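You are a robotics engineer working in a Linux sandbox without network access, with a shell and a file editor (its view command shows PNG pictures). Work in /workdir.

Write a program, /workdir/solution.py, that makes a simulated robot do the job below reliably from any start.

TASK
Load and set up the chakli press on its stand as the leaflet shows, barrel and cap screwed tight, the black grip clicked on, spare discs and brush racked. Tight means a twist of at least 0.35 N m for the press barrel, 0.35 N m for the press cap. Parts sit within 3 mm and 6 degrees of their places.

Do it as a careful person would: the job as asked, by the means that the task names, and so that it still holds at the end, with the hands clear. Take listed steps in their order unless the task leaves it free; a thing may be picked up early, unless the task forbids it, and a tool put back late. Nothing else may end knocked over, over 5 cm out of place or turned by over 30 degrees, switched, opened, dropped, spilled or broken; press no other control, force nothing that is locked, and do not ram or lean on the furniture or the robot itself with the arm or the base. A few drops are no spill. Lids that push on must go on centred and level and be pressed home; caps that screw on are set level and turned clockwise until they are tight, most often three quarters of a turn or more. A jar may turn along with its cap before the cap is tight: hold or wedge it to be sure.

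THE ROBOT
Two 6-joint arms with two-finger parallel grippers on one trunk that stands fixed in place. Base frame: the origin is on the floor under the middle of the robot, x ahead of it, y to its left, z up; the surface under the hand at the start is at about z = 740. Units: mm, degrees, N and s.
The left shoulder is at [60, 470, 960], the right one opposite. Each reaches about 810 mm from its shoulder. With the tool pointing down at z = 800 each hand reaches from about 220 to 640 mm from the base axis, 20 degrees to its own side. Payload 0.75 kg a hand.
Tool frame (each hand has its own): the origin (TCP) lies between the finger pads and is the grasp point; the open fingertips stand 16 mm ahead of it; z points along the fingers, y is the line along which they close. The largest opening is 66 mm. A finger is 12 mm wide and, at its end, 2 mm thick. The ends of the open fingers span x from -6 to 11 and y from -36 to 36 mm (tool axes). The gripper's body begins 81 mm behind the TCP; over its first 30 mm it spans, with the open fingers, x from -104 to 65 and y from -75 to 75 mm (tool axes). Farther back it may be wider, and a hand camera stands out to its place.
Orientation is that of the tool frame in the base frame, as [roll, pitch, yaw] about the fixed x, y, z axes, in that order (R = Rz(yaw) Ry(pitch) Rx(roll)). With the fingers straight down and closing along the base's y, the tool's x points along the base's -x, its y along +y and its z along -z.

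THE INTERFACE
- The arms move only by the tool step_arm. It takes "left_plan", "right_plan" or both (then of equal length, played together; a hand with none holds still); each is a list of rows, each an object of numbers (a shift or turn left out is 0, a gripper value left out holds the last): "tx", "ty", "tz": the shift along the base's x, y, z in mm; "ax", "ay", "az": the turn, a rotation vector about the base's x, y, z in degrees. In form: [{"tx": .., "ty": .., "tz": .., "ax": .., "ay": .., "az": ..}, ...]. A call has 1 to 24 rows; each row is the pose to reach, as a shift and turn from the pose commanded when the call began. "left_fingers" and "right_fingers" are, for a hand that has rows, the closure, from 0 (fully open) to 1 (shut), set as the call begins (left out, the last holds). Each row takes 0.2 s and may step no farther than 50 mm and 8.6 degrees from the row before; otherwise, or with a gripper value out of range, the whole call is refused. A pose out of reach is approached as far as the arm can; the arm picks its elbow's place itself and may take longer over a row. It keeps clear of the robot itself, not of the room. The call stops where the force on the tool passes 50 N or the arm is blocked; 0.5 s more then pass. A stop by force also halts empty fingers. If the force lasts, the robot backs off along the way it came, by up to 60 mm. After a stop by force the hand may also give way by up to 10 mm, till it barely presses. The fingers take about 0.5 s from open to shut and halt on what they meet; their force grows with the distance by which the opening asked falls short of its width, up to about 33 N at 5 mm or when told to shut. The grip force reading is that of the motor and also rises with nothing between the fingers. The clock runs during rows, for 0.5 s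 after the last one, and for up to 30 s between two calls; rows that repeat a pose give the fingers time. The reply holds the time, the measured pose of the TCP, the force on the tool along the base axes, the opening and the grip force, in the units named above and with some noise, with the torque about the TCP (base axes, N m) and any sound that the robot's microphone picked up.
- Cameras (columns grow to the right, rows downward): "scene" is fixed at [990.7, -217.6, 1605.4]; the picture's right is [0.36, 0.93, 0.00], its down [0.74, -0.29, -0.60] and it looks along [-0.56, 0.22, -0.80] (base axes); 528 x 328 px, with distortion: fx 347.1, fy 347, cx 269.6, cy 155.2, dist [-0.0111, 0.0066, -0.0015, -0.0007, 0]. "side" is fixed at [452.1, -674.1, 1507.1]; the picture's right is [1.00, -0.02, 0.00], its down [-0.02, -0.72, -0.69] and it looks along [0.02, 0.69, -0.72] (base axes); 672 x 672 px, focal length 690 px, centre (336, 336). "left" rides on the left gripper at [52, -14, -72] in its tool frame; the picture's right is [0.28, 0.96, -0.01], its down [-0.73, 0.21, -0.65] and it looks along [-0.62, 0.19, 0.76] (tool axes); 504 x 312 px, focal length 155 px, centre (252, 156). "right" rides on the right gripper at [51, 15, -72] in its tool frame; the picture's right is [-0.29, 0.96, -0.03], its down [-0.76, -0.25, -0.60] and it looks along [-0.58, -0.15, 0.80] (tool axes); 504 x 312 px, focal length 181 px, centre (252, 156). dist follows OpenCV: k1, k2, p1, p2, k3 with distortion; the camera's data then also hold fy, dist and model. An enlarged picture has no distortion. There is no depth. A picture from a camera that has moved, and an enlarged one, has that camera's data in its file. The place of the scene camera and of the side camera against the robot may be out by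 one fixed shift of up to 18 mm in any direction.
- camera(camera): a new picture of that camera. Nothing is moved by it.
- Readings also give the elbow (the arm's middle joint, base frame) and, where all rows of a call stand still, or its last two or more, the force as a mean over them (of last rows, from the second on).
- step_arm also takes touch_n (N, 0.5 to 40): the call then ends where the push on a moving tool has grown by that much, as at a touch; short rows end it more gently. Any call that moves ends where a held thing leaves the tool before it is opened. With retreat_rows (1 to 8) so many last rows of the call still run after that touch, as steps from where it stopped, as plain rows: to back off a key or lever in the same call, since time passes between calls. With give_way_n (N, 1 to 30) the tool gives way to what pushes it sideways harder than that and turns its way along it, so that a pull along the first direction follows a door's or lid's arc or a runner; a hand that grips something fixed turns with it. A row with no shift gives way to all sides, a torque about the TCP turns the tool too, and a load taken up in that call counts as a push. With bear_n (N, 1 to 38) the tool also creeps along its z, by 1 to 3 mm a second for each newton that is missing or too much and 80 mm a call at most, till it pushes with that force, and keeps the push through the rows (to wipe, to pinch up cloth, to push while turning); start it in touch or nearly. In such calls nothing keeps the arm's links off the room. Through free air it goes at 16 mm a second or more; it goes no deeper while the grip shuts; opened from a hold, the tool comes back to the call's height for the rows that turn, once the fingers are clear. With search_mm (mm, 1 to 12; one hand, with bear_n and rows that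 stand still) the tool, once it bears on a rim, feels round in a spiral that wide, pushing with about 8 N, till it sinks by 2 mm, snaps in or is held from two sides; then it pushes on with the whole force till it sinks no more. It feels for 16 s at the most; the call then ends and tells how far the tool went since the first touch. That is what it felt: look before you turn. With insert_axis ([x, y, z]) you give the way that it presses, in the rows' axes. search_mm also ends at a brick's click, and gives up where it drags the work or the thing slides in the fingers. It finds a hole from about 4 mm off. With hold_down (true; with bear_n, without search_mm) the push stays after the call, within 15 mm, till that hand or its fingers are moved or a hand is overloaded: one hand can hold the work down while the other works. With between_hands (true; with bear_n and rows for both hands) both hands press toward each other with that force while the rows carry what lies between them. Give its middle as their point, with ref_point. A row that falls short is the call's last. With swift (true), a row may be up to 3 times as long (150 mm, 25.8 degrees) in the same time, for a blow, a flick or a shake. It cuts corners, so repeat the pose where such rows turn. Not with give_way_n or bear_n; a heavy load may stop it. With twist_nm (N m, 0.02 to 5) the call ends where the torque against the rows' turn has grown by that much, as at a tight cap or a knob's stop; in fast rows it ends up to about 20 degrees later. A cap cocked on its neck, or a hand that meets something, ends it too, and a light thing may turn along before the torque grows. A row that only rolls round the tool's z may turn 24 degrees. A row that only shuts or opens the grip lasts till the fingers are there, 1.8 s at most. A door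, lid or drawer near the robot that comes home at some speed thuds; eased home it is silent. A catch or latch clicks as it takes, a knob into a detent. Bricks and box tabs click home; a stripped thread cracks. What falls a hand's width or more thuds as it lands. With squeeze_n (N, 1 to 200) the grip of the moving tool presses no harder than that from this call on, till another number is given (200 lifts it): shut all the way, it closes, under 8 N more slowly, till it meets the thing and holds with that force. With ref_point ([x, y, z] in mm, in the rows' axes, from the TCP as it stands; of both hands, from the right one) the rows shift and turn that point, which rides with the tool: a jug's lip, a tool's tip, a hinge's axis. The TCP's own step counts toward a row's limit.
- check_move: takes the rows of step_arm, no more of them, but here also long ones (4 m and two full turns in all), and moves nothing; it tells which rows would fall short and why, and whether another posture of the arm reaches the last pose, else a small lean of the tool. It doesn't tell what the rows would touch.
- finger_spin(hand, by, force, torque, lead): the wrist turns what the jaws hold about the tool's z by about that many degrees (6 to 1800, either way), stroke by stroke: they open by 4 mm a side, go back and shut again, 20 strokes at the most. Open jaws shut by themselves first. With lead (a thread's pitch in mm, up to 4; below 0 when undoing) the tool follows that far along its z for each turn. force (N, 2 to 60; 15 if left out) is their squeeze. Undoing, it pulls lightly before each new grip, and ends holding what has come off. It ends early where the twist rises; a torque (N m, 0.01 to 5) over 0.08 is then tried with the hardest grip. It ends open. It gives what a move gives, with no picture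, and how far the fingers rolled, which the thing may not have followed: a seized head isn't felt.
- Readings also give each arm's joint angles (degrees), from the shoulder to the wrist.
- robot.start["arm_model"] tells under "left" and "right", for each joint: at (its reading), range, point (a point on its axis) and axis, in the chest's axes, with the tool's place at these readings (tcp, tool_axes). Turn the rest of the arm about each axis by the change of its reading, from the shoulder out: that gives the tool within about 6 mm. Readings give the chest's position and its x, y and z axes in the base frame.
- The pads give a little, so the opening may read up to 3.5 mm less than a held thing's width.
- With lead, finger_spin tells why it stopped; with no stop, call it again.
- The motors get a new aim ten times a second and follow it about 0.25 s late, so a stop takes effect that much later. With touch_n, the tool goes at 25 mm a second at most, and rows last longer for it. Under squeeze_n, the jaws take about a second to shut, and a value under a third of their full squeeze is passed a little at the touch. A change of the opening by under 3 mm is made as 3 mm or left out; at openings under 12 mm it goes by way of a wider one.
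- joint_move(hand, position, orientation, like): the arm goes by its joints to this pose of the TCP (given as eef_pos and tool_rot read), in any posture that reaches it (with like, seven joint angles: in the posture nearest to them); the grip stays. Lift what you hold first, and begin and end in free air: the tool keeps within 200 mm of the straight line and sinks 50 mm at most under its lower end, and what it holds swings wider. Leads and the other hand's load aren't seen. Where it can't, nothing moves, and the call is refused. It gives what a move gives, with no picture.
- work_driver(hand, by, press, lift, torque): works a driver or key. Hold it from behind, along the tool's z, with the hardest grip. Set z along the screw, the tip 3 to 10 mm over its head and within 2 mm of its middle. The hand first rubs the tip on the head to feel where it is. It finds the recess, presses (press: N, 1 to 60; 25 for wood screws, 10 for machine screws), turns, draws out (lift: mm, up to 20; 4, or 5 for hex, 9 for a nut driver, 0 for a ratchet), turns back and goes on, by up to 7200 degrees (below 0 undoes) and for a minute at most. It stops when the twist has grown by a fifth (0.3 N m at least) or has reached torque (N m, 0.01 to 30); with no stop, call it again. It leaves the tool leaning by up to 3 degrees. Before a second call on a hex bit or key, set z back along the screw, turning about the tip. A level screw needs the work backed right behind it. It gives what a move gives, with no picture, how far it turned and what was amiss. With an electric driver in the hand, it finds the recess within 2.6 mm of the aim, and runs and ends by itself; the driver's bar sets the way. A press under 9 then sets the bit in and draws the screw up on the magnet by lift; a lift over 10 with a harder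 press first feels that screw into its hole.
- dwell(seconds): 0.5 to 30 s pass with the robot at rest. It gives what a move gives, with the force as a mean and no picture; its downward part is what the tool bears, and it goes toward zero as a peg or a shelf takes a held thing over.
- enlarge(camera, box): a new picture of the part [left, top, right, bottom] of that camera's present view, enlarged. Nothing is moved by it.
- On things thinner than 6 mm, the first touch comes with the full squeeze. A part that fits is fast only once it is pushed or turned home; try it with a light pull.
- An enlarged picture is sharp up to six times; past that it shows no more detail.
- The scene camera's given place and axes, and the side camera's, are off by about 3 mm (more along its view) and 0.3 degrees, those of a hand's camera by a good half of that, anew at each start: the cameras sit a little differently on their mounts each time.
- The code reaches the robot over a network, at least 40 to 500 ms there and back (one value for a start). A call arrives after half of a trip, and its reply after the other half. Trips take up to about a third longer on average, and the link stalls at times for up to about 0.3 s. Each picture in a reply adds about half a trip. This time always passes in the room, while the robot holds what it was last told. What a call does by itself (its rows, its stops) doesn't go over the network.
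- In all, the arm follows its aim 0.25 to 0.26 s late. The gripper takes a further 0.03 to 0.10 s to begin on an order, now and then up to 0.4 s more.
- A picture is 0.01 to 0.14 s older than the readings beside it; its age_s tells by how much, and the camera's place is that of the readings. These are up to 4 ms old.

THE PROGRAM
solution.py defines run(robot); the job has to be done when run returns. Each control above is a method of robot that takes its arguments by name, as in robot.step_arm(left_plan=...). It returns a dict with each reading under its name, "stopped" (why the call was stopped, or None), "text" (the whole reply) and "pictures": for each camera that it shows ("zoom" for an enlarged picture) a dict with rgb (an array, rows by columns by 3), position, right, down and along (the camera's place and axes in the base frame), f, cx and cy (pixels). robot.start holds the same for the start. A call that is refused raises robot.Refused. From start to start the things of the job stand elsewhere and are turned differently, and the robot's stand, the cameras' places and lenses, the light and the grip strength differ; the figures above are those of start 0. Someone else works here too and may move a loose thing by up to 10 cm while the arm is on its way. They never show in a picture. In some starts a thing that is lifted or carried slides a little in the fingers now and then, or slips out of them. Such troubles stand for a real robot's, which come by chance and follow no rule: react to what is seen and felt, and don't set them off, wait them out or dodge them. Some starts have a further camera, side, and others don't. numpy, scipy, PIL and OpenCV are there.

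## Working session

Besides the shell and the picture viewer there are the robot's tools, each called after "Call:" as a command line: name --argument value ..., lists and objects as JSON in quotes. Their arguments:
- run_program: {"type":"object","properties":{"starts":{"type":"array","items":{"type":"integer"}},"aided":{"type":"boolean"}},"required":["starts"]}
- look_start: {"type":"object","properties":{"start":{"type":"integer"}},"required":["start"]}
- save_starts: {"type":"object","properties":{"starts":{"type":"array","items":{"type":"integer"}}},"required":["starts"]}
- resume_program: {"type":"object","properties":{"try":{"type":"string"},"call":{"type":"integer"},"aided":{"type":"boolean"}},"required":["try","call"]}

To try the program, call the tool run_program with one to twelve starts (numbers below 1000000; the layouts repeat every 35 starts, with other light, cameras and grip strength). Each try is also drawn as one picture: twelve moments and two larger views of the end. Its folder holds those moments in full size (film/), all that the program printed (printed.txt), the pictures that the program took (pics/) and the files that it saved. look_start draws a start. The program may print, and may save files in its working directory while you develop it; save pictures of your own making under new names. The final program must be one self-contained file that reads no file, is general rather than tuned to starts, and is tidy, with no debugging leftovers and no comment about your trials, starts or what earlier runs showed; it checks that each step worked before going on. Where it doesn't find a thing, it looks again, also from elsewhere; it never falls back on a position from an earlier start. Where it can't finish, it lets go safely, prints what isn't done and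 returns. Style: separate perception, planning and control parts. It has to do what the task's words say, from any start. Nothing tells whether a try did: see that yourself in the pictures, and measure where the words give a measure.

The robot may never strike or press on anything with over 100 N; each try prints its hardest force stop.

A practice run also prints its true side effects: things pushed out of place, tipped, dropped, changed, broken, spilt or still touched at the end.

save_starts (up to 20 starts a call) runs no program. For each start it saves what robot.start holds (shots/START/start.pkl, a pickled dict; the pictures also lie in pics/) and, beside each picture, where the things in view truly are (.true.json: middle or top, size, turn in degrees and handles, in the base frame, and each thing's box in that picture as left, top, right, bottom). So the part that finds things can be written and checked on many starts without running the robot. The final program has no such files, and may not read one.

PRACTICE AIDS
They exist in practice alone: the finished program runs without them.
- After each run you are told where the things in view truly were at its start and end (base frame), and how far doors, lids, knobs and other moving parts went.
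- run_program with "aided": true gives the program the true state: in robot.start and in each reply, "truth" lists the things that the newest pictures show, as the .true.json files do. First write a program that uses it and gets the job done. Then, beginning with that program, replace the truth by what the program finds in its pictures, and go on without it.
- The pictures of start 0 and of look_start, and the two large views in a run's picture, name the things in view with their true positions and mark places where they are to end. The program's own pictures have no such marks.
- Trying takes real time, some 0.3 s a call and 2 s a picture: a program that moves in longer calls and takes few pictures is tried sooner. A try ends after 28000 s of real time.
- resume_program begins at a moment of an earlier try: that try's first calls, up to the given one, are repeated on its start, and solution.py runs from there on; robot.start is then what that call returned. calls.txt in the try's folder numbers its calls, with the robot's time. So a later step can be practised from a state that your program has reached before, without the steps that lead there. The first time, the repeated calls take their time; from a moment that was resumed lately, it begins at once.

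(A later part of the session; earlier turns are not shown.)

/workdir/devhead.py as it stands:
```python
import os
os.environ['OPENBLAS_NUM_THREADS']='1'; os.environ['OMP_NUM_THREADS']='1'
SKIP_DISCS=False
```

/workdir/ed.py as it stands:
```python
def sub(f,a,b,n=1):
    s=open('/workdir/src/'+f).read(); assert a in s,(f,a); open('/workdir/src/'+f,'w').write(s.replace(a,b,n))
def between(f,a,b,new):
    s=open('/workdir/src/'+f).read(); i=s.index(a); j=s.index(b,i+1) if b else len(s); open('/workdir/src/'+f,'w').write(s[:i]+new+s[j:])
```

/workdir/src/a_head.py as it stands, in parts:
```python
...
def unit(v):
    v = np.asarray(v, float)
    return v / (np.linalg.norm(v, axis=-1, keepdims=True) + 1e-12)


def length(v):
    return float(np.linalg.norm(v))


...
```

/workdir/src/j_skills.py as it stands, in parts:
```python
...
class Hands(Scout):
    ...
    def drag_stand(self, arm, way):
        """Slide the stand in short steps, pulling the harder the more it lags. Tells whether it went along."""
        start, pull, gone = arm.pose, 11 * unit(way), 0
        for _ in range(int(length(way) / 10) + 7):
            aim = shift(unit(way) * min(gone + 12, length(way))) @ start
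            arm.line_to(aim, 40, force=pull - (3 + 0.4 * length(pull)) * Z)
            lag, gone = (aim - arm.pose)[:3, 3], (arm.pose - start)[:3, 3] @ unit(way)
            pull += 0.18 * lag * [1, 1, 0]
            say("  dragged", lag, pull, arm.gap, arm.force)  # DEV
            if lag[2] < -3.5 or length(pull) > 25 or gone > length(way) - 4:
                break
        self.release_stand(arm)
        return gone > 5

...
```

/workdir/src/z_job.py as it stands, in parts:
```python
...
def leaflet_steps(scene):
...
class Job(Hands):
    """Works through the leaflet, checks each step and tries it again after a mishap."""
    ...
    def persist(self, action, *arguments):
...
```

```bash
cd /workdir && cat src/z_job.py src/h_control.py
```

```text
# ============================================================================ the job

@dataclass
class Step:
    """One picture of the leaflet. A place is given as a part that is already there and a point in its frame."""
    part: Part
    rims: list          # the places where the part meets a rim on its way down
    seat: tuple
    drop: float = 0.0   # how far above its seat it is let go, where the fingers cannot follow it down
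    slack: float = 2.0  # how far short of its seat it may rest before it is screwed or pressed home
    snug: bool = False  # whether the bore past its rim may grip it
    attitude: np.ndarray = field(default_factory=lambda: np.eye(4))
    done: bool = False


def leaflet_steps(scene):
    stand, middle = scene.stand, POCKET * [1, 1, 0]
    ring, star, barrel, dough, plunger, wing, cap, grip, brush = scene.parts[len(SLOTS):]
    scene.parts[:len(SLOTS)] = sorted(scene.parts[:len(SLOTS)], key=lambda disc: disc.centre[0])
    on_edge = turn(Y * 90) @ shift(-scene.parts[0].middle)
    return [*(Step(disc, [(stand, slot + Z * 22.5)], (stand, slot + Z * 9), attitude=on_edge)
              for disc, slot in zip(scene.parts, SLOTS)),
            Step(ring, [(stand, middle)], (stand, POCKET)),
            Step(star, [], (ring, Z * 5.6), drop=14.5),
            Step(barrel, [(ring, Z * RING_HEIGHT)], (ring, Z * 8), slack=6.5),
            Step(dough, [(barrel, Z * 85)], (barrel, Z * 0), drop=49.5, slack=5),
            Step(plunger, [(barrel, Z * 88)], (barrel, Z * 58.2), slack=1, snug=True),
            Step(wing, [(barrel, Z * 87.3)], (barrel, Z * 70.2), attitude=turn(Z * 1.5)),
            Step(cap, [(plunger, Z * 71), (plunger, Z * 57), (barrel, Z * 88)], (barrel, Z * 76.5), slack=7),
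            Step(grip, [(plunger, Z * 88)], (plunger, Z * 74), slack=3.5),
            Step(brush, [(stand, SOCKET + Z * 18)], (stand, SOCKET), slack=4)]


class Job(Hands):
    """Works through the leaflet, checks each step and tries it again after a mishap."""

    steps = ()
    berth = None    # where the stand was put for the work
    vain_pulls = 0  # how often in a row the stand has been pulled without going along
    presses = 0     # how often the grip has been pressed

    def work(self):
        self.persist(self.get_bearings)
        self.steps = leaflet_steps(self.scene)
        self.persist(self.arrange_stand)
        self.order_discs()
        sequels = {BARREL: self.screw_barrel, DOUGH: self.retighten_barrel, WING: self.check_plunger,
                   CAP: self.screw_cap, GRIP: self.click_grip}
        for step in self.steps:
            if step.part.kind is DISC and SKIP_DISCS:  # DEV
                continue  # DEV
            for arm in self.arms:
                arm.snapped = False
            self.persist(self.mount, step)
            if step.part.kind in sequels:
                self.persist(sequels[step.part.kind], step)
            step.done = True

    def persist(self, action, *arguments):
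        for _ in range(6):
            try:
                self.recover()
                return action(*arguments)
            except Mishap as mishap:
                say("MISHAP", mishap)  # DEV
                reason = str(mishap)
        raise Stuck(reason)

    def step_of(self, kind):
        return next(step for step in self.steps if step.part.kind is kind)

    def recover(self):
        """After something went wrong: empty the hands, find what has fallen or got lost, and fetch the stand back."""
        for arm in self.arms:
            part = arm.load
            if part and not self.unload(arm):
                self.find_fallen(part)
        if self.steps and self.scene.missing():
            self.find_missing()
        if self.berth is not None and length(self.scene.stand.centre - self.berth) > 20:
            self.arrange_stand()

    def unload(self, arm):
        """Let go of a part where that is safe. Tells whether it was still in the fingers."""
        if arm.load is self.scene.stand:
            self.release_stand(arm)
        elif arm.load.mounted:
            self.end_stroke(arm)
        elif holding(arm):
            self.lay_down(arm)
        else:
            self.let_go(arm)
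            return False
        return True

    def find_fallen(self, part):
        """Find a part that has left the fingers: in its seat, if it hung over that, or round about."""
        last_seen = part.centre
        step = next(step for step in self.steps if step.part is part)
        seat = self.place_of(step, step.seat)
        if length((carry(seat, part.middle) - last_seen)[:2]) < 15:
            part.pose = seat
            if self.inspect(part):
                part.mounted = self.is_in(step)
                return
        self.refind(part, last_seen)
        part.mounted = self.is_in(step)

    def place_of(self, step, place, above=0.0):
        base, point = place
        scene = self.scene
        spot = carry(base.pose, point * scene.scale) + Z * above * scene.scale
        return shift(spot) @ turn(Z * heading(scene.stand.pose[:, 0])) @ step.attitude

    def sits(self, step, slack=0.0):
        """Whether a part was last seen at its place, or no more than `slack` above it."""
        part, seat = step.part, self.place_of(step, step.seat)
        off = carry(part.pose - seat, part.middle)
        say("SITS", part.name, carry(inverse(self.scene.stand.pose), part.pose[:3, 3]) / part.scale, off, part.offset(part.pose, seat)[1])  # DEV
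        return (length(off[:2]) < (5 if part.kind.soft else 3) and -3 < off[2] < max(2.5, slack + 1)
                and part.offset(part.pose, seat)[1] < 6)

    def is_in(self, step):
        """Whether a part was last seen where it needs no lifting: at its place, or with its foot in a snug bore."""
        if not step.snug:
            return self.sits(step, step.slack)
        off = (step.part.pose - self.place_of(step, step.rims[0]))[:3, 3]
        return length(off[:2]) < 6 and off[2] < -3

    def arrange_stand(self):
        """Slide the stand to where both hands reach it well, after clearing its way; a long way in several pulls."""
        stand, planner = self.scene.stand, self.planner
        for _ in range(9):
            way, blockers = planner.stand_shift()
            say("stand shift", way, [b.name for b in blockers], planner.stand_cost(stand.pose), planner.stand_cost(shift(way) @ stand.pose))  # DEV
            move = min([Move(np.inf), *(planner.clearing(part, planner.room_for_press(way)) for part in blockers)], key=COST)
            while not blockers and length(way) > 9 and not np.isfinite((move := planner.shifting(stand, way)).cost):
                way = 0.6 * way
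            if not np.isfinite(move.cost) or self.vain_pulls > 1:
                break
            if not self.take(move):
                continue
            if blockers:
                self.put_aside(move.arm, move.stopover)
                continue
            self.vain_pulls += 1
            if self.drag_stand(move.arm, way):
                self.vain_pulls = 0
        self.berth = stand.centre

    def order_discs(self):
        """Fill the slots toward the hand that takes the discs, so that the last one can serve to pass them on."""
        discs = self.steps[:len(SLOTS)]
        shoulder = self.handier(discs[0].part.centre).chain.shoulder
        first, last = (length(self.place_of(step, step.seat)[:3, 3] - shoulder) for step in (discs[0], discs[-1]))
        if first < last:
            self.steps[:len(SLOTS)] = discs[::-1]

    def fetch(self, step):
        part = step.part
        for _ in range(8):
            move = self.planner.move(part, self.place_of(step, step.seat, step.drop))
            np.isfinite(move.cost) and say("STEP", move.part.name, move.cost, move.arm.name, move.hold.spot, move.hold.toward, move.stopover is not None and move.stopover[:3, 3], move.arm.chain.solve(move.part.pose @ move.grasp).round())  # DEV
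            if self.take(move):
                if move.stopover is None:
                    return move.arm
                self.put_aside(move.arm, move.stopover)
        raise Mishap(f"the {part.name} could not be taken")

    def see_base(self, arm, step):
        """With the part in hand, see exactly where the things are that it has to meet. Tells whether they stayed."""
        scene, hover = self.scene, arm.pose
        bases = [base for base in dict([*step.rims, step.seat]) if base.kind in (RING, BARREL)]
        lookout = self.planner.lookout(arm, [scene.stand, *bases])
        aside = length((lookout - hover)[:3, 3]) > 1
        say("  lookout", (lookout - hover)[:3, 3] @ hover[:3, :3])  # DEV
        if aside:
            self.travel(arm, lookout, 120)
        if not self.check_stand(arm):
            return False
        for base in bases:
            found = scene.refine(base, [arm.look(np.vstack(base.solids()), 6)], sigmas=(1.5, 1.5, 0.6, 0, 0, 2))
            if found.good and found.shown > 90:
                base.pose = found.pose
        if aside:
            self.travel(arm, hover, 120)
        return True

    def put_in(self, arm, step, spread):
        seat = self.place_of(step, step.seat, step.drop)
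        height = (self.place_of(step, step.rims[0]) - seat)[2, 3] if step.rims else 0
        alike = self.bring(arm, seat, height)
        if not self.see_base(arm, step):
            return False
        seat = self.place_of(step, step.seat, step.drop) @ alike
        if step.snug:
            return self.push_in(arm, seat @ arm.grasp, height)
        for base, point in step.rims:
            depth = 8 if base.kind is PLUNGER else 3    # the plunger gives way on the dough
            if not self.pass_rim(arm, self.place_of(step, (base, point)) @ alike, spread, depth):
                return False
        return (self.hang if step.drop else self.set_down)(arm, seat @ arm.grasp, step.slack)

    def mount(self, step):
        part, seat = step.part, self.place_of(step, step.seat)
        if part.kind is STAR and not part.mounted and length((part.centre - seat[:3, 3])[:2]) < 14:
            self.level_in(part, self.scene.part(RING))
            part.pose = seat
            self.persist(self.mount, self.step_of(RING))
        elif not part.mounted:
            arm = self.fetch(step)
            if not any(self.put_in(arm, step, spread) for spread in (0.8, 1.3, 0.8, 1.8)):
                raise Mishap(f"the {part.name} did not go in")
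            part.mounted = True
            self.let_go(arm, step.drop * part.scale)
        elif step.snug and not self.sits(step):
            self.push_on(part, seat, BY_PIN)
        if not self.inspect(part):
            self.refind(part)
        part.mounted = self.is_in(step)
        if not self.sits(step, step.slack):
            raise Mishap(f"the {part.name} does not sit in its place")
        if part.kind in (RING, BARREL):
            part.pose = part.settled(part.pose)

    def check_plunger(self, _):
        """The plunger has to be upright for the cap, and the wing grip may have brushed it."""
        self.mount(self.step_of(PLUNGER))

    def screw_barrel(self, step):
        self.screw(step.part, BARREL_HOME)
        if not (self.inspect(step.part) and self.sits(step)):
            raise Mishap("the barrel is tight short of its seat")
        step.part.pose = step.part.settled(step.part.pose)

    def retighten_barrel(self, _):
        """The dough's weight settles the star disc, which eases the barrel on it."""
        self.screw(self.scene.part(BARREL), BARREL_AGAIN)

    def screw_cap(self, step):
        wing, plunger = self.scene.part(WING), self.scene.part(PLUNGER)
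        self.screw(step.part, CAP_HOME)
        if not (self.inspect(step.part, wing) and self.sits(step)):
            raise Mishap("the cap is tight short of its seat")
        wing.pose = wing.settled(wing.pose, 10)
        if not self.sits(self.step_of(WING)):
            raise Stuck("the wing grip has turned along with the cap")
        plunger.pose = shift([*step.part.pose[:2, 3], plunger.pose[2, 3]])
        self.inspect(plunger)

    def click_grip(self, step):
        grip, cap = step.part, self.scene.part(CAP)
        if not any(arm.snapped for arm in self.arms):
            self.click_on(grip, carry(cap.pose, Z * CAP_HEIGHT * cap.scale) + Z * 3, self.presses)
            self.presses += 1
        if not (self.inspect(grip) and self.sits(step) and any(arm.snapped for arm in self.arms)):
            raise Mishap("the black grip did not click on")

    def finish(self):
        """Leave nothing in the fingers, and the hands clear of the work."""
        for _ in range(4):
            try:
                for arm in self.arms:
                    if arm.load:
                        self.unload(arm)
                return self.park()
            except (Mishap, Stuck) as trouble:
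                reason = str(trouble)
        for arm in self.arms:
            arm.set_gap(WIDEST)
        raise Stuck(reason)


def run(robot):
    job = Job(robot)
    for action in (job.work, job.finish):
        try:
            action()
        except (Mishap, Stuck) as trouble:
            undone = [step.part.name for step in job.steps if not step.done] if job.steps else ["the whole job"]
            print(f"Stopped, because {trouble}. Not done: {', '.join(undone or ['parking the hands'])}.")


# ============================================================================ control

ROW_TIME = 0.2
ROW_KEYS = ("tx", "ty", "tz", "ax", "ay", "az")
STIFFNESS = np.array([1.2, 4.5, 4.5, 1.3, 4.5, 0.17])   # N m for each degree that a joint trails its command


class Mishap(Exception):
    """Something went otherwise than planned; the step can be tried again."""


class Stuck(Exception):
    """The job cannot go on."""


class Lag:
    """Learns how far each joint stays behind its command: by its load and by the way that it last turned."""

    def __init__(self):
        # per joint: constant, times load, times direction, times direction and load
        self.terms = np.array([[0, 0, 0.12, 0], [0, -0.13, 0.28, 0.056], [0, -0.10, 0, 0.07],
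                               [0, -0.8, 0, 0], [0, -0.55, 0.11, 0], [0, 0, 0.08, 0]], float)
        self.spread = np.array([np.diag([0.08, s, 0.08, s]) ** 2 for s in (0, 0.02, 0.02, 0.3, 0.2, 0.3)])

    @staticmethod
    def features(load, direction):
        return np.stack([np.ones_like(load), load, direction, direction * np.abs(load)], axis=-1)

    def predict(self, load, direction):
        return (self.features(load, direction) * self.terms).sum(axis=-1)

    def learn(self, load, direction, lag, joints):
        for j in joints:
            f = self.features(load, direction)[j]
            self.spread[j] += np.diag([0.004, 0, 0.004, 0]) ** 2
            gain = self.spread[j] @ f / (f @ self.spread[j] @ f + 0.22 ** 2)
            self.terms[j] += gain * (lag[j] - f @ self.terms[j])
            self.spread[j] -= np.outer(gain, f @ self.spread[j])


class Arm:
    """One arm with its gripper and camera. Postures and poses are the true ones, as far as calibration knows."""

    def __init__(self, robot, name):
        self.robot, self.name = robot, name
        self.chain = Chain(robot.start["arm_model"][name], robot.start[f"{name}_eef_pos"])
        self.side = np.sign(self.chain.shoulder[1])
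        self.offsets = np.zeros(6)
        self.read(robot.start)
        self.lens = View(robot.start["pictures"][name])
        self.mount = inverse(self.pose) @ self.lens.pose
        self.command = self.measured
        self.command_known = False
        self.direction = np.zeros(6)
        self.lag = Lag()
        self.snapped = False            # whether a snap has been heard since this was last cleared
        self.load = self.hold = None    # the part in the hand, and how it was taken
        self.grasp = None               # the tool's pose in that part's frame

    def read(self, reply):
        def value(key):
            return np.array(reply[f"{self.name}_{key}"], float)
        q = value("joint angles")[JOINTS] * self.chain.signs
        roll, pitch, yaw = value("tool_rot")
        pose = shift(value("eef_pos")) @ turn(Z * yaw) @ turn(Y * pitch) @ turn(X * roll)
        miss = np.r_[difference(pose, self.chain.pose(q)), np.zeros(6)]
        weights = np.repeat([0.4, 1, 1], [3, 3, 6])
        slopes = np.r_[self.chain.jacobian(q), np.eye(6)] * weights[:, None]
        self.measured = q + np.linalg.lstsq(slopes, miss * weights, rcond=None)[0]
        self.gap, self.force, self.torque = float(value("finger_gap")), value("ft_force"), value("ft_torque")

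    @property
    def q(self):
        return self.measured + self.offsets

    @property
    def pose(self):
        return self.chain.pose(self.q)

    def call(self, control, **arguments):
        try:
            reply = getattr(self.robot, control)(**arguments)
        except self.robot.Refused as refusal:
            raise Mishap(f"the {self.name} arm refused a move: {refusal}") from None
        self.read(reply)
        self.snapped |= "snap" in reply["text"].partition("heard")[2]
        return reply

    def send(self, commands, **options):
        """Run one row for each commanded posture."""
        for batch in np.array_split(commands, -(-len(commands) // 24)):
            start = self.chain.pose(self.command)
            rows = [dict(zip(ROW_KEYS, difference(pose, start).round(3).tolist())) for pose in self.chain.pose(batch)]
            reply = self.call("step_arm", **{f"{self.name}_plan": rows}, **options)
            self.command = batch[-1]
            if reply["stopped"]:
                self.forget_command()
                if "twist_nm" not in options:
                    raise Mishap(f"the {self.name} arm was stopped: {reply['stopped']}")
                break
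        return reply

    def forget_command(self):
        """After the robot has set the command by itself, take it to be where the arm rests."""
        self.direction = np.zeros(6)
        self.command = self.commands_for(self.q, self.direction)
        self.command_known = False

    def commands_for(self, postures, directions):
        return postures - self.offsets + self.lag.predict(self.chain.weight_torques(postures), directions)

    def follow(self, path, speed, rest=1, learn=True, force=None, **options):
        """Move through postures that lie close together, easing in and out, perhaps exerting a force."""
        before = self.q
        postures = timed(self.chain, np.vstack([before, path]), speed)
        directions = []
        for step in np.diff(np.vstack([before, postures]), axis=0):
            self.direction = np.where(np.abs(step) > 0.04 / len(postures), np.sign(step), self.direction)
            directions.append(self.direction)
        commands = self.commands_for(postures, np.array(directions))
        if force is not None:
            commands, learn = commands + self.chain.torques(postures[-1], force) / STIFFNESS, False
        reply = self.send(short_steps(self.chain, [self.command, *commands, *[commands[-1]] * rest]), **options)
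        note("lag", self.name, self.q, self.direction, self.command - self.measured, postures[-1], self.q - before, speed, self.command_known and learn)  # DEV
        if np.abs(self.q - postures[-1]).max() > 3.5:
            self.command_known = False
        if learn and self.command_known:
            moved = np.flatnonzero((self.q - before) * self.direction > 0.08)
            self.lag.learn(self.chain.weight_torques(self.q), self.direction, self.command - self.measured, moved)
        return reply

    def jump(self, q):
        """Go to a posture in free air by the joints, which also tells where the command stands."""
        self.direction = np.sign(q - self.q)
        command = self.commands_for(q, self.direction)
        m = self.chain.pose(command)
        angles = np.degrees([np.arctan2(m[2, 1], m[2, 2]), -np.arcsin(m[2, 0]), np.arctan2(m[1, 0], m[0, 0])])
        like = np.insert(command * self.chain.signs, 2, 0)
        reply = self.call("joint_move", hand=self.name, position=m[:3, 3].tolist(), orientation=angles.tolist(),
                          like=like.tolist())
        self.command, self.command_known = command, not reply["stopped"]

    def line_to(self, pose, speed, **options):
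        return self.follow(straight(self.chain, self.pose, pose), speed, **options)

    def exert(self, pose, push=0.0, twist=0.0):
        """Push down (N) and twist clockwise (N m) on what keeps the tool at a pose; with neither, relax there."""
        q, self.direction = self.chain.solve(pose), np.zeros(6)
        command = self.commands_for(q, self.direction) + self.chain.torques(q, -Z * push, -Z * twist) / STIFFNESS
        return self.send(short_steps(self.chain, [self.command, (self.command + command) / 2, command]))

    def roll(self, angle):
        """Turn the wrist's command alone, slowly."""
        return self.send(self.command + np.outer(np.linspace(0, angle, 2 + int(abs(angle))), np.eye(6)[5]))

    def look(self, points=None, margin=0):
        """A picture by the hand's camera, enlarged to what lies within a margin (mm) of some points."""
        camera, size = self.pose @ self.mount, self.lens.size
        middle, half = size / 2, size / 2
        if points is not None:
            seen = carry(inverse(camera), np.reshape(points, (-1, 3)))
            pixels = self.lens.project(np.r_[seen + (X + Y) * margin, seen - (X + Y) * margin]).clip(0, size)
            half = size / 2 * max((np.ptp(pixels, axis=0) / size).max(), 1 / 5)
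            middle = np.clip((pixels.min(axis=0) + pixels.max(axis=0)) / 2, half, size - half)
        box = np.r_[middle - half, middle + half].round().astype(int).tolist()
        view = View(self.robot.enlarge(camera=self.name, box=box)["pictures"]["zoom"])
        view.joints = self.measured
        if self.load:
            self.load.pose = self.pose @ inverse(self.grasp)
        return self.seat(view, self.pose)

    def seat(self, view, tool):
        """Give a picture the pose of this arm's camera for a pose of the tool, with all that the hand hides."""
        view.pose = tool @ self.mount
        view.blockers = [(fingers_shape(round(self.gap)), inverse(self.mount), 1.0)]
        if self.load:
            view.blockers.append((self.load.shape, inverse(self.grasp @ self.mount), 1.0))
        return view

    def set_gap(self, gap, rows=2, **options):
        closure = float(np.clip(1 - gap / WIDEST, 0, 1))
        return self.send(np.tile(self.command, (rows, 1)), **{f"{self.name}_fingers": closure}, **options)

    def widen(self, gap):
        """Open the fingers in the least steps that they make, so that they strike nothing hard."""
        for step in np.linspace(self.gap, gap, max(1, int((gap - self.gap) / 3.2)) + 1)[1:]:
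            self.set_gap(step, rows=2)


def straight(chain, start, end):
    """Postures along the straight way between two poses."""
    six = difference(end, start)
    count = int(max(length(six[:3]) / 8, length(six[3:]) / 4)) + 1
    return chain.solve(chain.within_reach([nudged(start, six * (i + 1) / count) for i in range(count)], 18))


def row_lengths(chain, postures, longest, widest):
    """The steps between postures, counted in rows of the given length (mm) and turn (degrees)."""
    poses = chain.pose(postures)
    steps = np.array([difference(b, a) for a, b in zip(poses, poses[1:])])
    return np.maximum(np.linalg.norm(steps[:, :3], axis=1) / longest, np.linalg.norm(steps[:, 3:], axis=1) / widest)


def timed(chain, path, speed):
    """One posture for each row along a path, at this speed (mm/s) between a slow start and a slow end."""
    lengths = row_lengths(chain, path, speed * ROW_TIME, min(7.0, speed / 8))
    marks = np.r_[0, np.cumsum(np.maximum(lengths, np.abs(np.diff(path, axis=0)).max(axis=1) / 10) + 1e-9)]
    rows = np.arange(int(marks[-1] + min(2.2, 2.5 * marks[-1])) + 1)
    pace = np.minimum(1, np.minimum((rows + 1) / 2, (rows[::-1] + 0.5) / 3.2))
    return np.array([np.interp(np.cumsum(pace) / pace.sum() * marks[-1], marks, joint) for joint in path.T]).T


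def short_steps(chain, commands):
    """The commands after the first, with more put in where a row would step too far."""
    commands = np.array(commands)
    counts = row_lengths(chain, commands, 48, 8.3).astype(int) + 1
    return np.vstack([np.linspace(a, b, n + 1)[1:] for a, b, n in zip(commands, commands[1:], counts)])
```

```bash
cd /workdir && cat exp/dg.py; python exp/dg.py 043 047 2>&1 | tail -60; ls runs | tail -30
```

```text
import sys,re; sys.path.insert(0,'/workdir'); from dev import *
for d in sorted(sum((glob.glob(f'runs/{p}*') for p in sys.argv[1:]),[])):
    E=[]
    for l in open(d+'/log.txt'):
        if m:=re.search(r'stand shift \[(.*?)\]',l): way=np.array(m[1].split(),float)
        if m:=re.match(r'\[(\d+) .*closed stand',l): E.append([int(m[1]),way,[]])
        if m:=re.search(r'dragged \[(.*?)\] \[(.*?)\] \S+ \[(.*?)\]',l): E[-1][2].append([np.array(x.split(),float) for x in m.groups()])
        if 'STOPPED' in l and E and int(l[1:].split()[0])-E[-1][0]<9: E[-1][2].append(None)
    i=-1
    for n,k,r in readlog(d,False) if E else ():
        if n=='note': continue
        i+=1
        if n=='start': ch={h:Chain(r['arm_model'][h],r[h+'_eef_pos']) for h in('left','right')}
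        for c,way,S_ in E[:3]:
            if c==i:
                h='left' if 'left_plan' in k else 'right'; P=rpose(r,h); q=ch[h].solve(P); u=unit(way)
                T=np.array([ch[h].torques(q,e) for e in np.eye(3)]); C=T@np.diag(1/STIFFNESS)@T.T*np.radians(1)*1000; K=np.linalg.inv(C); f=K@u
                print(f"{u@unit((P[:3,3]-ch[h].shoulder)*[1,1,0]):5.2f}",d[5:],h[0],int(length(way)),'K %.2f z %.2f'%(f@u,f[2]),*[f'{s[0]@u:.0f}/{s[2][2]:.0f}' if s else 'STOP' for s in S_])
        if i>E[:3][-1][0]: break
-0.70 043_start105 r 30 K 1.70 z 1.19 -16/7
-0.17 043_start118 r 86 K 0.32 z 0.27 -6/3 10/13 12/15 12/16 STOP
-0.17 043_start118 r 72 K 0.31 z 0.26 -27/5 12/3 12/12 12/15 12/18 12/19 STOP
-0.75 043_start128 r 120 K 2.53 z 1.44 -5/5 -7/3 -3/4 -2/4 2/4 2/5 3/4 1/4 -0/5
-0.82 043_start141 r 82 K 2.89 z 1.57 -11/6 -7/5 -1/4 1/6 4/5 4/5 4/13 4/17 4/18 4/16 4/20 4/19 4/20
-0.80 043_start144 r 161 K 3.57 z 1.78 -11/6 -8/4 -3/4 2/5 4/6 4/5 2/4 -3/6 -2/5 -2/5 -1/6 2/6
 0.16 043_start146 l 92 K 0.29 z -0.33 11/15 STOP
 0.16 043_start146 l 92 K 0.29 z -0.33 11/16 STOP
-0.25 043_start147 r 80 K 0.39 z 0.38 -27/4 -11/5 -3/3
-0.40 043_start149 l 126 K 0.88 z 0.84 -24/5 -9/2 3/4 5/2 11/15 12/17 -12/18 -14/4
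-0.56 043_start151 r 121 K 1.13 z 0.86 -23/7 -10/4 -1/5 -0/6 1/5 0/5 -0/6 1/7
-0.66 043_start165 r 174 K 1.69 z 1.23 -19/4 -11/3 -2/4 3/2 -1/7 3/4 0/3 -0/4 -0/4 -1/4 -1/5 0/4
-0.44 043_start172 l 101 K 0.91 z 0.84 -28/5 -11/2 1/2 7/3 11/15 12/14 -11/14
-0.98 043_start173 r 53 K 3.45 z 1.71 -0/6 -2/6 -1/7 -0/8
-0.61 047_start154 l 170 K 1.90 z 1.25 -22/4 -13/3 -2/4 2/3 2/4 1/3 -2/3 -2/1 -0/3 -1/1 -0/4
-0.86 047_start158 l 50 K 2.78 z 1.53 -1/5 -3/4 -2/5 -1/6
-0.71 047_start158 l 10 K 1.67 z 1.15 -1/6
-0.60 047_start159 r 90 K 1.43 z 1.02 -14/6 -8/5
-0.64 047_start159 r 50 K 1.45 z 1.05 -12/9 -6/6 -3/5
-0.71 047_start160 l 150 K 2.35 z 1.41 -4/4 -5/3 -2/4 0/4
-0.69 047_start160 l 90 K 1.90 z 1.23 -1/6 -0/6 1/7
-0.70 047_start160 l 60 K 1.77 z 1.20 0/5 -0/7 2/6
-0.42 047_start161 l 143 K 0.71 z 0.65 -15/3
-0.44 047_start161 l 117 K 0.76 z 0.68 -26/4 -10/2 3/4 3/5
-0.34 047_start161 l 31 K 0.53 z 0.52 -19/7
-0.56 047_start164 r 101 K 1.21 z 0.95 -24/7 -9/6 -1/4 2/5 -0/5 2/6
-0.61 047_start166 l 150 K 1.45 z 1.10 -16/3 -11/2 -4/3 1/3 3/3 0/3 -3/3 0/2 -4/2 -0/2
-0.93 047_start167 l 58 K 3.13 z 1.62 -2/6 -2/6 -2/6 -1/7
-0.96 047_start169 r 53 K 3.50 z 1.78 -5/6 -3/6 -3/4 -2/5
 0.02 047_start170 l 70 K 0.26 z -0.04 -1/16 12/17 -8/16 -1/17 -6/15 -1/13
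 0.06 047_start171 r 100 K 0.27 z -0.10 -11/10 -4/10 -6/8 1/9 -4/10 2/10 6/11 6/14 6/15 6/16 6/18 -16/9
-0.89 047_start174 r 136 K 3.90 z 1.88 -2/4 -0/4 -1/4 -0/5 -1/4 0/5 0/4 1/5 2/5 2/6 1/5 1/5
040_start133
041_start128
042_start128
043_start105
043_start118
043_start128
043_start141
043_start144
043_start146
043_start147
043_start149
043_start151
043_start165
043_start172
043_start173
044_start118
045_start118
046_start118
047_start154
047_start158
047_start159
047_start160
047_start161
047_start164
047_start166
047_start167
047_start169
047_start170
047_start171
047_start174
```

```bash
cd /workdir && for r in 043_start118 043_start146; do echo == $r; grep -n -E "stand shift|dragged|MISHAP|closed stand" runs/$r/log.txt | head -40; done; cat src/g_planning.py | sed -n '/def stand_cost/,/def brace/p'
```

```text
== 043_start118
46:[133 301s cpu33] stand shift [-70.  50.  -0.] [] 11.84 1.48
50:[146 325s cpu34]   closed stand gap 48.8 of 51.92 [ 0.95 -0.76  0.87  0.03  0.15  0.22]
51:[147 327s cpu34]   dragged [ 4.51 -3.66 -0.84] [-8.14  5.73 -0.  ] 50.0 [10.4 -4.2  3.2]
52:[148 329s cpu34]   dragged [-8.31  5.48 -1.62] [-9.64  6.72 -0.  ] 49.6 [ 9.2 -7.4 12.7]
53:[149 331s cpu34]   dragged [-9.69  6.52 -1.62] [-11.38   7.89  -0.  ] 49.4 [12.  -9.6 14.7]
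54:[150 333s cpu34]   dragged [-9.85  6.74 -1.64] [-13.15   9.11  -0.  ] 49.2 [14.7 -8.6 15.8]
56:[151 334s cpu34] MISHAP the right arm was stopped: stopped in row 5 (right hand): the arm was blocked (hand on something outside); the commanded pose is now the measured one
59:[158 346s cpu35] stand shift [-60.  40.  -0.] [] 8.68 1.27
63:[170 368s cpu35]   closed stand gap 49.6 of 51.92 [ 0.8   0.88  0.41  0.07 -0.1  -0.19]
64:[171 370s cpu35]   dragged [ 20.71 -17.75  -2.29] [-5.42  2.91 -0.  ] 50.8 [ 6.2 -0.5  5.3]
65:[172 372s cpu35]   dragged [-10.62   5.36  -2.72] [-7.34  3.87 -0.  ] 50.2 [14.7  1.8  3. ]
66:[173 374s cpu35]   dragged [-10.68   5.12  -2.57] [-9.26  4.79 -0.  ] 49.8 [  5.7 -11.3  12.3]
67:[174 376s cpu35]   dragged [-10.76   5.23  -2.6 ] [-11.2    5.73  -0.  ] 49.6 [11.4 -7.2 15.4]
68:[175 378s cpu35]   dragged [-10.71   5.22  -2.68] [-13.12   6.67  -0.  ] 49.2 [14.7 -5.1 17.6]
69:[176 380s cpu35]   dragged [-10.55   5.2   -2.6 ] [-15.02   7.61  -0.  ] 49.0 [16.8 -7.9 18.6]
71:[177 382s cpu35] MISHAP the right arm was stopped: stopped in row 4 (right hand): the arm was blocked (hand on something outside); the commanded pose is now the measured one
74:[184 394s cpu36] stand shift [0. 0. 0.] [] 3.75 3.75
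493:[866 1825s cpu55] MISHAP the black grip did not click on
515:[906 1913s cpu56] MISHAP the black grip did not click on
537:[946 2001s cpu57] MISHAP the black grip did not click on
559:[986 2089s cpu57] MISHAP the black grip did not click on
582:[1030 2186s cpu58] MISHAP the black grip did not click on
604:[1070 2275s cpu59] MISHAP the black grip did not click on
== 043_start146
40:[108 234s cpu32] stand shift [-60. -70.  -0.] [] 41.35 2.44
44:[123 269s cpu33]   closed stand gap 52.3 of 54.34 [-1.87  0.99 -0.56 -0.13 -0.34  0.06]
45:[124 271s cpu33]   dragged [-7.73 -7.91  0.14] [-8.55 -9.78  0.  ] 52.3 [ 1.3 18.7 15.3]
47:[125 273s cpu33] MISHAP the left arm was stopped: stopped in row 5 (left hand): the arm was blocked (hand on something outside); the commanded pose is now the measured one
50:[132 284s cpu34] stand shift [-60. -70.  -0.] [] 41.52 2.43
54:[144 306s cpu34]   closed stand gap 52.6 of 54.34 [-1.38  0.94 -0.64  0.02 -0.21  0.06]
55:[145 308s cpu34]   dragged [-7.69 -7.93 -0.03] [-8.54 -9.78 -0.  ] 52.6 [-4.1 23.  15.8]
57:[146 310s cpu34] MISHAP the left arm was stopped: stopped in row 5 (left hand): the arm was blocked (hand on something outside); the commanded pose is now the measured one
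60:[153 321s cpu35] stand shift [-60. -70.  -0.] [] 41.53 2.41
    def stand_cost(self, pose):
        """How badly the stand stands for the work: one hand must come straight over the press, the other near it."""
        def distances(point):
            return [length((carry(pose, point * self.scene.scale) - arm.chain.shoulder)[:2]) for arm in self.arms]
        near, far = sorted(distances(POCKET))
        cost = (max(near - 525, 0) / 12) ** 2 + (max(far - 570, 0) / 35) ** 2
        for part, slot in zip(self.scene.parts, SLOTS):
            cost += (max(distances(slot)[int(part.centre[1] * self.arms[0].side < 0)] - 570, 0) / 80) ** 2
            cost += (max(TRUNK[:, 0].max() + 95 - carry(pose, slot * self.scene.scale)[0], 0) / 6) ** 2
        return cost

    def stand_shift(self):
        """The best shift of the stand along the table, and the loose parts that have to make way for it."""
        scene = self.scene
        loose = [part for part in scene.known(scene.stand) if not part.mounted]
        x, y = STAND_HALF * scene.scale
        rim = carry(scene.stand.pose, box_points(-x, x, -y, y, 0, 0, 10))
        relief = Relief(scene, *scene.known())
        room = cv2.distanceTransform((relief.heights < scene.table + 1).astype(np.uint8), cv2.DIST_L2, 5) * relief.CELL
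        options = [(self.stand_cost(scene.stand.pose) - 2, np.zeros(3), [])]
        for move in grid(-260, 20, -140, 140, 10).reshape(-1, 3):
            way = rim + np.linspace(0, 1, 12)[:, None, None] * move
            gaps = room[relief.cells(way)].min(axis=1)
            if gaps.min() < min(gaps[0] - 1, 10) or carry(inverse(scene.edge), way[-1])[:, 0].min() < 12:
                continue
            swept = Hull(way[0] + Z * 200, way[-1] + Z * 200, way[0] - Z * 50, way[-1] - Z * 50)
            blockers = [part for part in loose if swept.distance(np.vstack(part.solids())).min() < 5]
            cost = self.stand_cost(shift(move) @ scene.stand.pose) + length(move) / 70 + 4 * len(blockers)
            options.append((cost + 12 / (gaps[-1] + 1), move, blockers))
        _, move, blockers = min(options, key=lambda option: option[0])
        later = Relief(scene, *scene.known(), more=self.room_for_press(move))
        return move, blockers + [part for part in loose
                                 if self.hold_costs(part, part.pose, later).min() > 9 > self.hold_costs(part, part.pose, relief).min()]

    def room_for_press(self, move):
        """What the stand sweeps in a shift, and what stands on it there in the end."""
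        stand, (x, y, _) = self.scene.stand, POCKET
        solids = [rectangle(-72, 72, 22, 70, 32), polygon(31, 160, 12, centre=POCKET),
                  rectangle(x - 62, x + 62, y - 9, y + 9, 78)]
        top = stand.solids()[0]
        return [np.r_[top, top + move], *(carry(stand.pose, solid * stand.scale) + move for solid in solids)]

    def lifts(self, arm, tools):
        """How far a hand and its load have to rise from each of these poses to pass well clear of everything."""
        points = hand_points(round(arm.gap), arm.side)
        if arm.load:
            points = np.r_[points, carry(inverse(arm.grasp), arm.load.shape.thinned(150).creases[:, :3])]
        return Relief(self.scene, arm.load).overlap(carry_all(tools, points), 2) + (24 if arm.load else 14)

    def route(self, arm, goal):
        """Postures that lead an arm up as far as needed, and those that lead it across by the joints and down to a pose."""
        chain = arm.chain
        ends = np.array([arm.q, chain.solve(goal)])
        postures = np.linspace(*ends, int(np.abs(np.diff(ends, axis=0) / [1.5, 2, 2, 4, 3, 6]).max()) + 2)
        poses = chain.pose(postures)
        lifts = self.lifts(arm, poses)
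        if not arm.load:
            from_ends = np.linalg.norm(poses[:, None, :2, 3] - poses[[0, -1], :2, 3], axis=-1).min(axis=1)
            lifts = np.maximum(lifts, self.scene.table + np.minimum(60 + 2 * from_ends, 135) - poses[:, 2, 3])
        apart = np.abs(np.subtract.outer(*[np.arange(len(lifts))] * 2))
        poses[:, 2, 3] += np.maximum((lifts - 6 * np.maximum(apart - 2, 0)).max(axis=1), 0)
        lifted = chain.solve(chain.within_reach(poses, 22))
        lifted = np.clip(postures + wrap(lifted - postures), chain.low + 3, chain.high - 3)
        return straight(chain, arm.pose, poses[0]), np.vstack([lifted, straight(chain, poses[-1], goal)])


def disc_seat(slot, scale):
    return shift((slot + Z * 9) * scale) @ turn(Y * 90) @ shift(-Z * 1.2 * scale)


DOWN = turn(Y * 180)
SIGHT = turn(-Y * 13)[:3, 2]    # in the tool's frame, the middle of the hand camera's free view


def viewpoint(arm, point, distance, yaw=0.0, lean=0.0):
    """A pose of the tool from which its camera sees a point; it leans outward as far as the arm's reach asks."""
    outward = turn(Z * heading(point - arm.chain.shoulder))
    poses = np.array([shift(point) @ outward @ turn(-Y * (lean + more)) @ turn(Z * yaw) @ DOWN
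                      @ shift(-arm.mount[:3, 3] - SIGHT * distance) for more in range(-15, 70, 3)])
    costs = arm.chain.strain(arm.chain.solve(poses)) + np.abs(np.arange(-15, 70, 3)) / 6
    return poses[costs.argmin()] if np.isfinite(costs.min()) else None


def parking(arm):
    outward = turn(Z * 20 * arm.side)
    return shift(arm.chain.shoulder + carry(outward, [300, 0, 40])) @ outward @ DOWN


def backed_off(arm, tool, distance):
    """A pose of the tool drawn back from another, between straight up and straight back."""
    return arm.chain.within_reach(shift(unit(0.5 * Z - tool[:3, 2]) * distance) @ tool, 24)
```

```bash
cd /workdir && cat build.py; cat exp/nd.py; sed -n '/def shifting/,/def stand_cost/p' src/g_planning.py | head -60
```

```text
"""build.py [exp/eN.py | final]"""
import sys,glob,re
a=sys.argv[1] if len(sys.argv)>1 else ''
src=''.join(open(f).read() for f in sorted(glob.glob('/workdir/src/[a-z]_*.py')))
if a=='final': out=''.join(l for l in src.splitlines(True) if not l.rstrip().endswith('# DEV'))
else: out=open('/workdir/devhead.py').read()+src+('\n'+open(a).read() if a else '')+open('/workdir/devtail.py').read()
compile(out,'solution.py','exec'); open('/workdir/solution.py','w').write(out); print(len(out.splitlines()),'lines')
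SKIP_DISCS=True
    def shifting(self, part, way):
        """The move that takes a part so as to shift it without turning it."""
        relief = Relief(self.scene, part)
        costs = sum(self.hold_costs(part, pose, relief) for pose in (part.pose, shift(way) @ part.pose))
        return self.best_move(part, costs, np.zeros(1))

    def stroke(self, part, holds):
        """The move that takes a part on its thread so as to turn it far, and by how many degrees it can."""
        options = [(Move(np.inf, part), 0)]
        for arm in self.arms:
            for hold in holds:
                grasps = part.symmetries[::-1] @ hold.tool(part.scale)
                postures = arm.chain.solve(part.pose @ grasps)
                able = np.isfinite(arm.chain.strain(postures)) & (ROLLS[0] < postures[:, 5]) & (postures[:, 5] < ROLLS[1])
                angles = [10 * (np.roll(able, -i).argmin() - 1) for i in range(len(able))]
                cost = length(part.centre - arm.chain.shoulder) + 5 * angle_between(hold.toward, -Z) - max(angles)
                if max(angles) > 30:
                    options.append((Move(cost, part, arm, hold, grasps[np.argmax(angles)]), max(angles)))
        return min(options, key=lambda option: option[0].cost)

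    def best_alike(self, arm, goal, relief=None):
        """Of the turns that leave a held part the same, the one that suits the hand best at a goal."""
        tools = goal @ arm.load.symmetries @ arm.grasp
        gap, relief = opening(arm.hold, arm.load.scale), relief or Relief(self.scene, arm.load)
        costs = np.min([self.tool_costs(arm, shift(Z * up) @ tools, gap, relief) + up for up in (0, 4)], axis=0)
        costs += np.abs(arm.chain.solve(tools) - arm.q).max(axis=-1) / 300
        return arm.load.symmetries[costs.argmin()] if np.isfinite(costs.min()) else None

    def free_places(self, part, rests, relief):
        """For each pose of rest, places on the table and the boards that have room for a part, the handiest first."""
        scene = self.scene
        spots = scene.ground(grid(250, 580, -420, 420, 12)).reshape(-1, 3)
        spots = spots[spots[:, 2] < scene.table + BOARD_HEIGHT + 1]
        spots = spots[np.argsort(np.abs(spots[:, 1]) + 0.5 * spots[:, 0])]
        for rest in rests:
            outline = carry(rest, part.shape.corners) * [1, 1, 0]
            outline = outline[ConvexHull(outline[:, :2]).vertices]
            footprint = np.vstack([outline, outline / 2, (outline + np.roll(outline, 1, axis=0)) / 2])
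            inland = carry(inverse(scene.edge), spots[:, None] + outline)[..., 0].min(axis=1) > 35
            chosen = []
            for spot in relief.level_spots(spots[inland], footprint):
                if len(chosen) < 12 and all(length(spot - other) > 55 for other in chosen):
                    chosen.append(spot)
                    yield shift(spot) @ rest

    def stopovers(self, part, relief):
        """Free places where a part can be stood, or laid again if it lies: for a spare disc, the empty slots."""
        scene = self.scene
        if part.kind is DISC:
            seats = [scene.stand.pose @ disc_seat(slot, scene.scale) for slot in SLOTS]
            return [seat for seat in seats
                    if all(length(other.centre - carry(seat, part.middle)) > 10 for other in scene.known())]
        upright = (part.pose @ part.symmetries)[:, 2, 2].max() > 0.7
        tilts = {tilt for tilt, _ in part.kind.rests if not (tilt and upright)}
        return list(self.free_places(part, [rest for tilt in tilts for rest in part.ways_to_lie(tilt, step=45)], relief))

    def resting_place(self, arm):
        """A free place for a held part, in the pose of rest that the hand can give it with the least tilting."""
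        part = arm.load
        relief = Relief(self.scene, part)
```

```bash
cd /workdir && cat > e.py <<'EOF'
from ed import *
sub('j_skills.py','''        """Slide the stand in short steps, pulling the harder the more it lags. Tells whether it went along."""
        start, pull, gone = arm.pose, 11 * unit(way), 0
''','''        """Slide the stand in short steps, pulling the harder the more it lags. Tells whether it went along.

        A pull along the arm tends to lift the fingers out of the pocket, so the hand bears down with it.
        """
        start, pull, gone = arm.pose, 11 * unit(way), 0
        outward = unit((start[:3, 3] - arm.chain.shoulder) * [1, 1, 0])
''')
sub('j_skills.py','force=pull - (3 + 0.4 * length(pull)) * Z)','force=pull - (1 + 0.6 * abs(pull @ outward)) * Z)')
EOF
python e.py && cat > exp/st.py <<'EOF'
def _work(self):
    self.persist(self.get_bearings)
    self.steps = leaflet_steps(self.scene)
    self.persist(self.arrange_stand)
Job.work=_work
EOF
python build.py exp/st.py && python lint.py
```

```text
2795 lines
```

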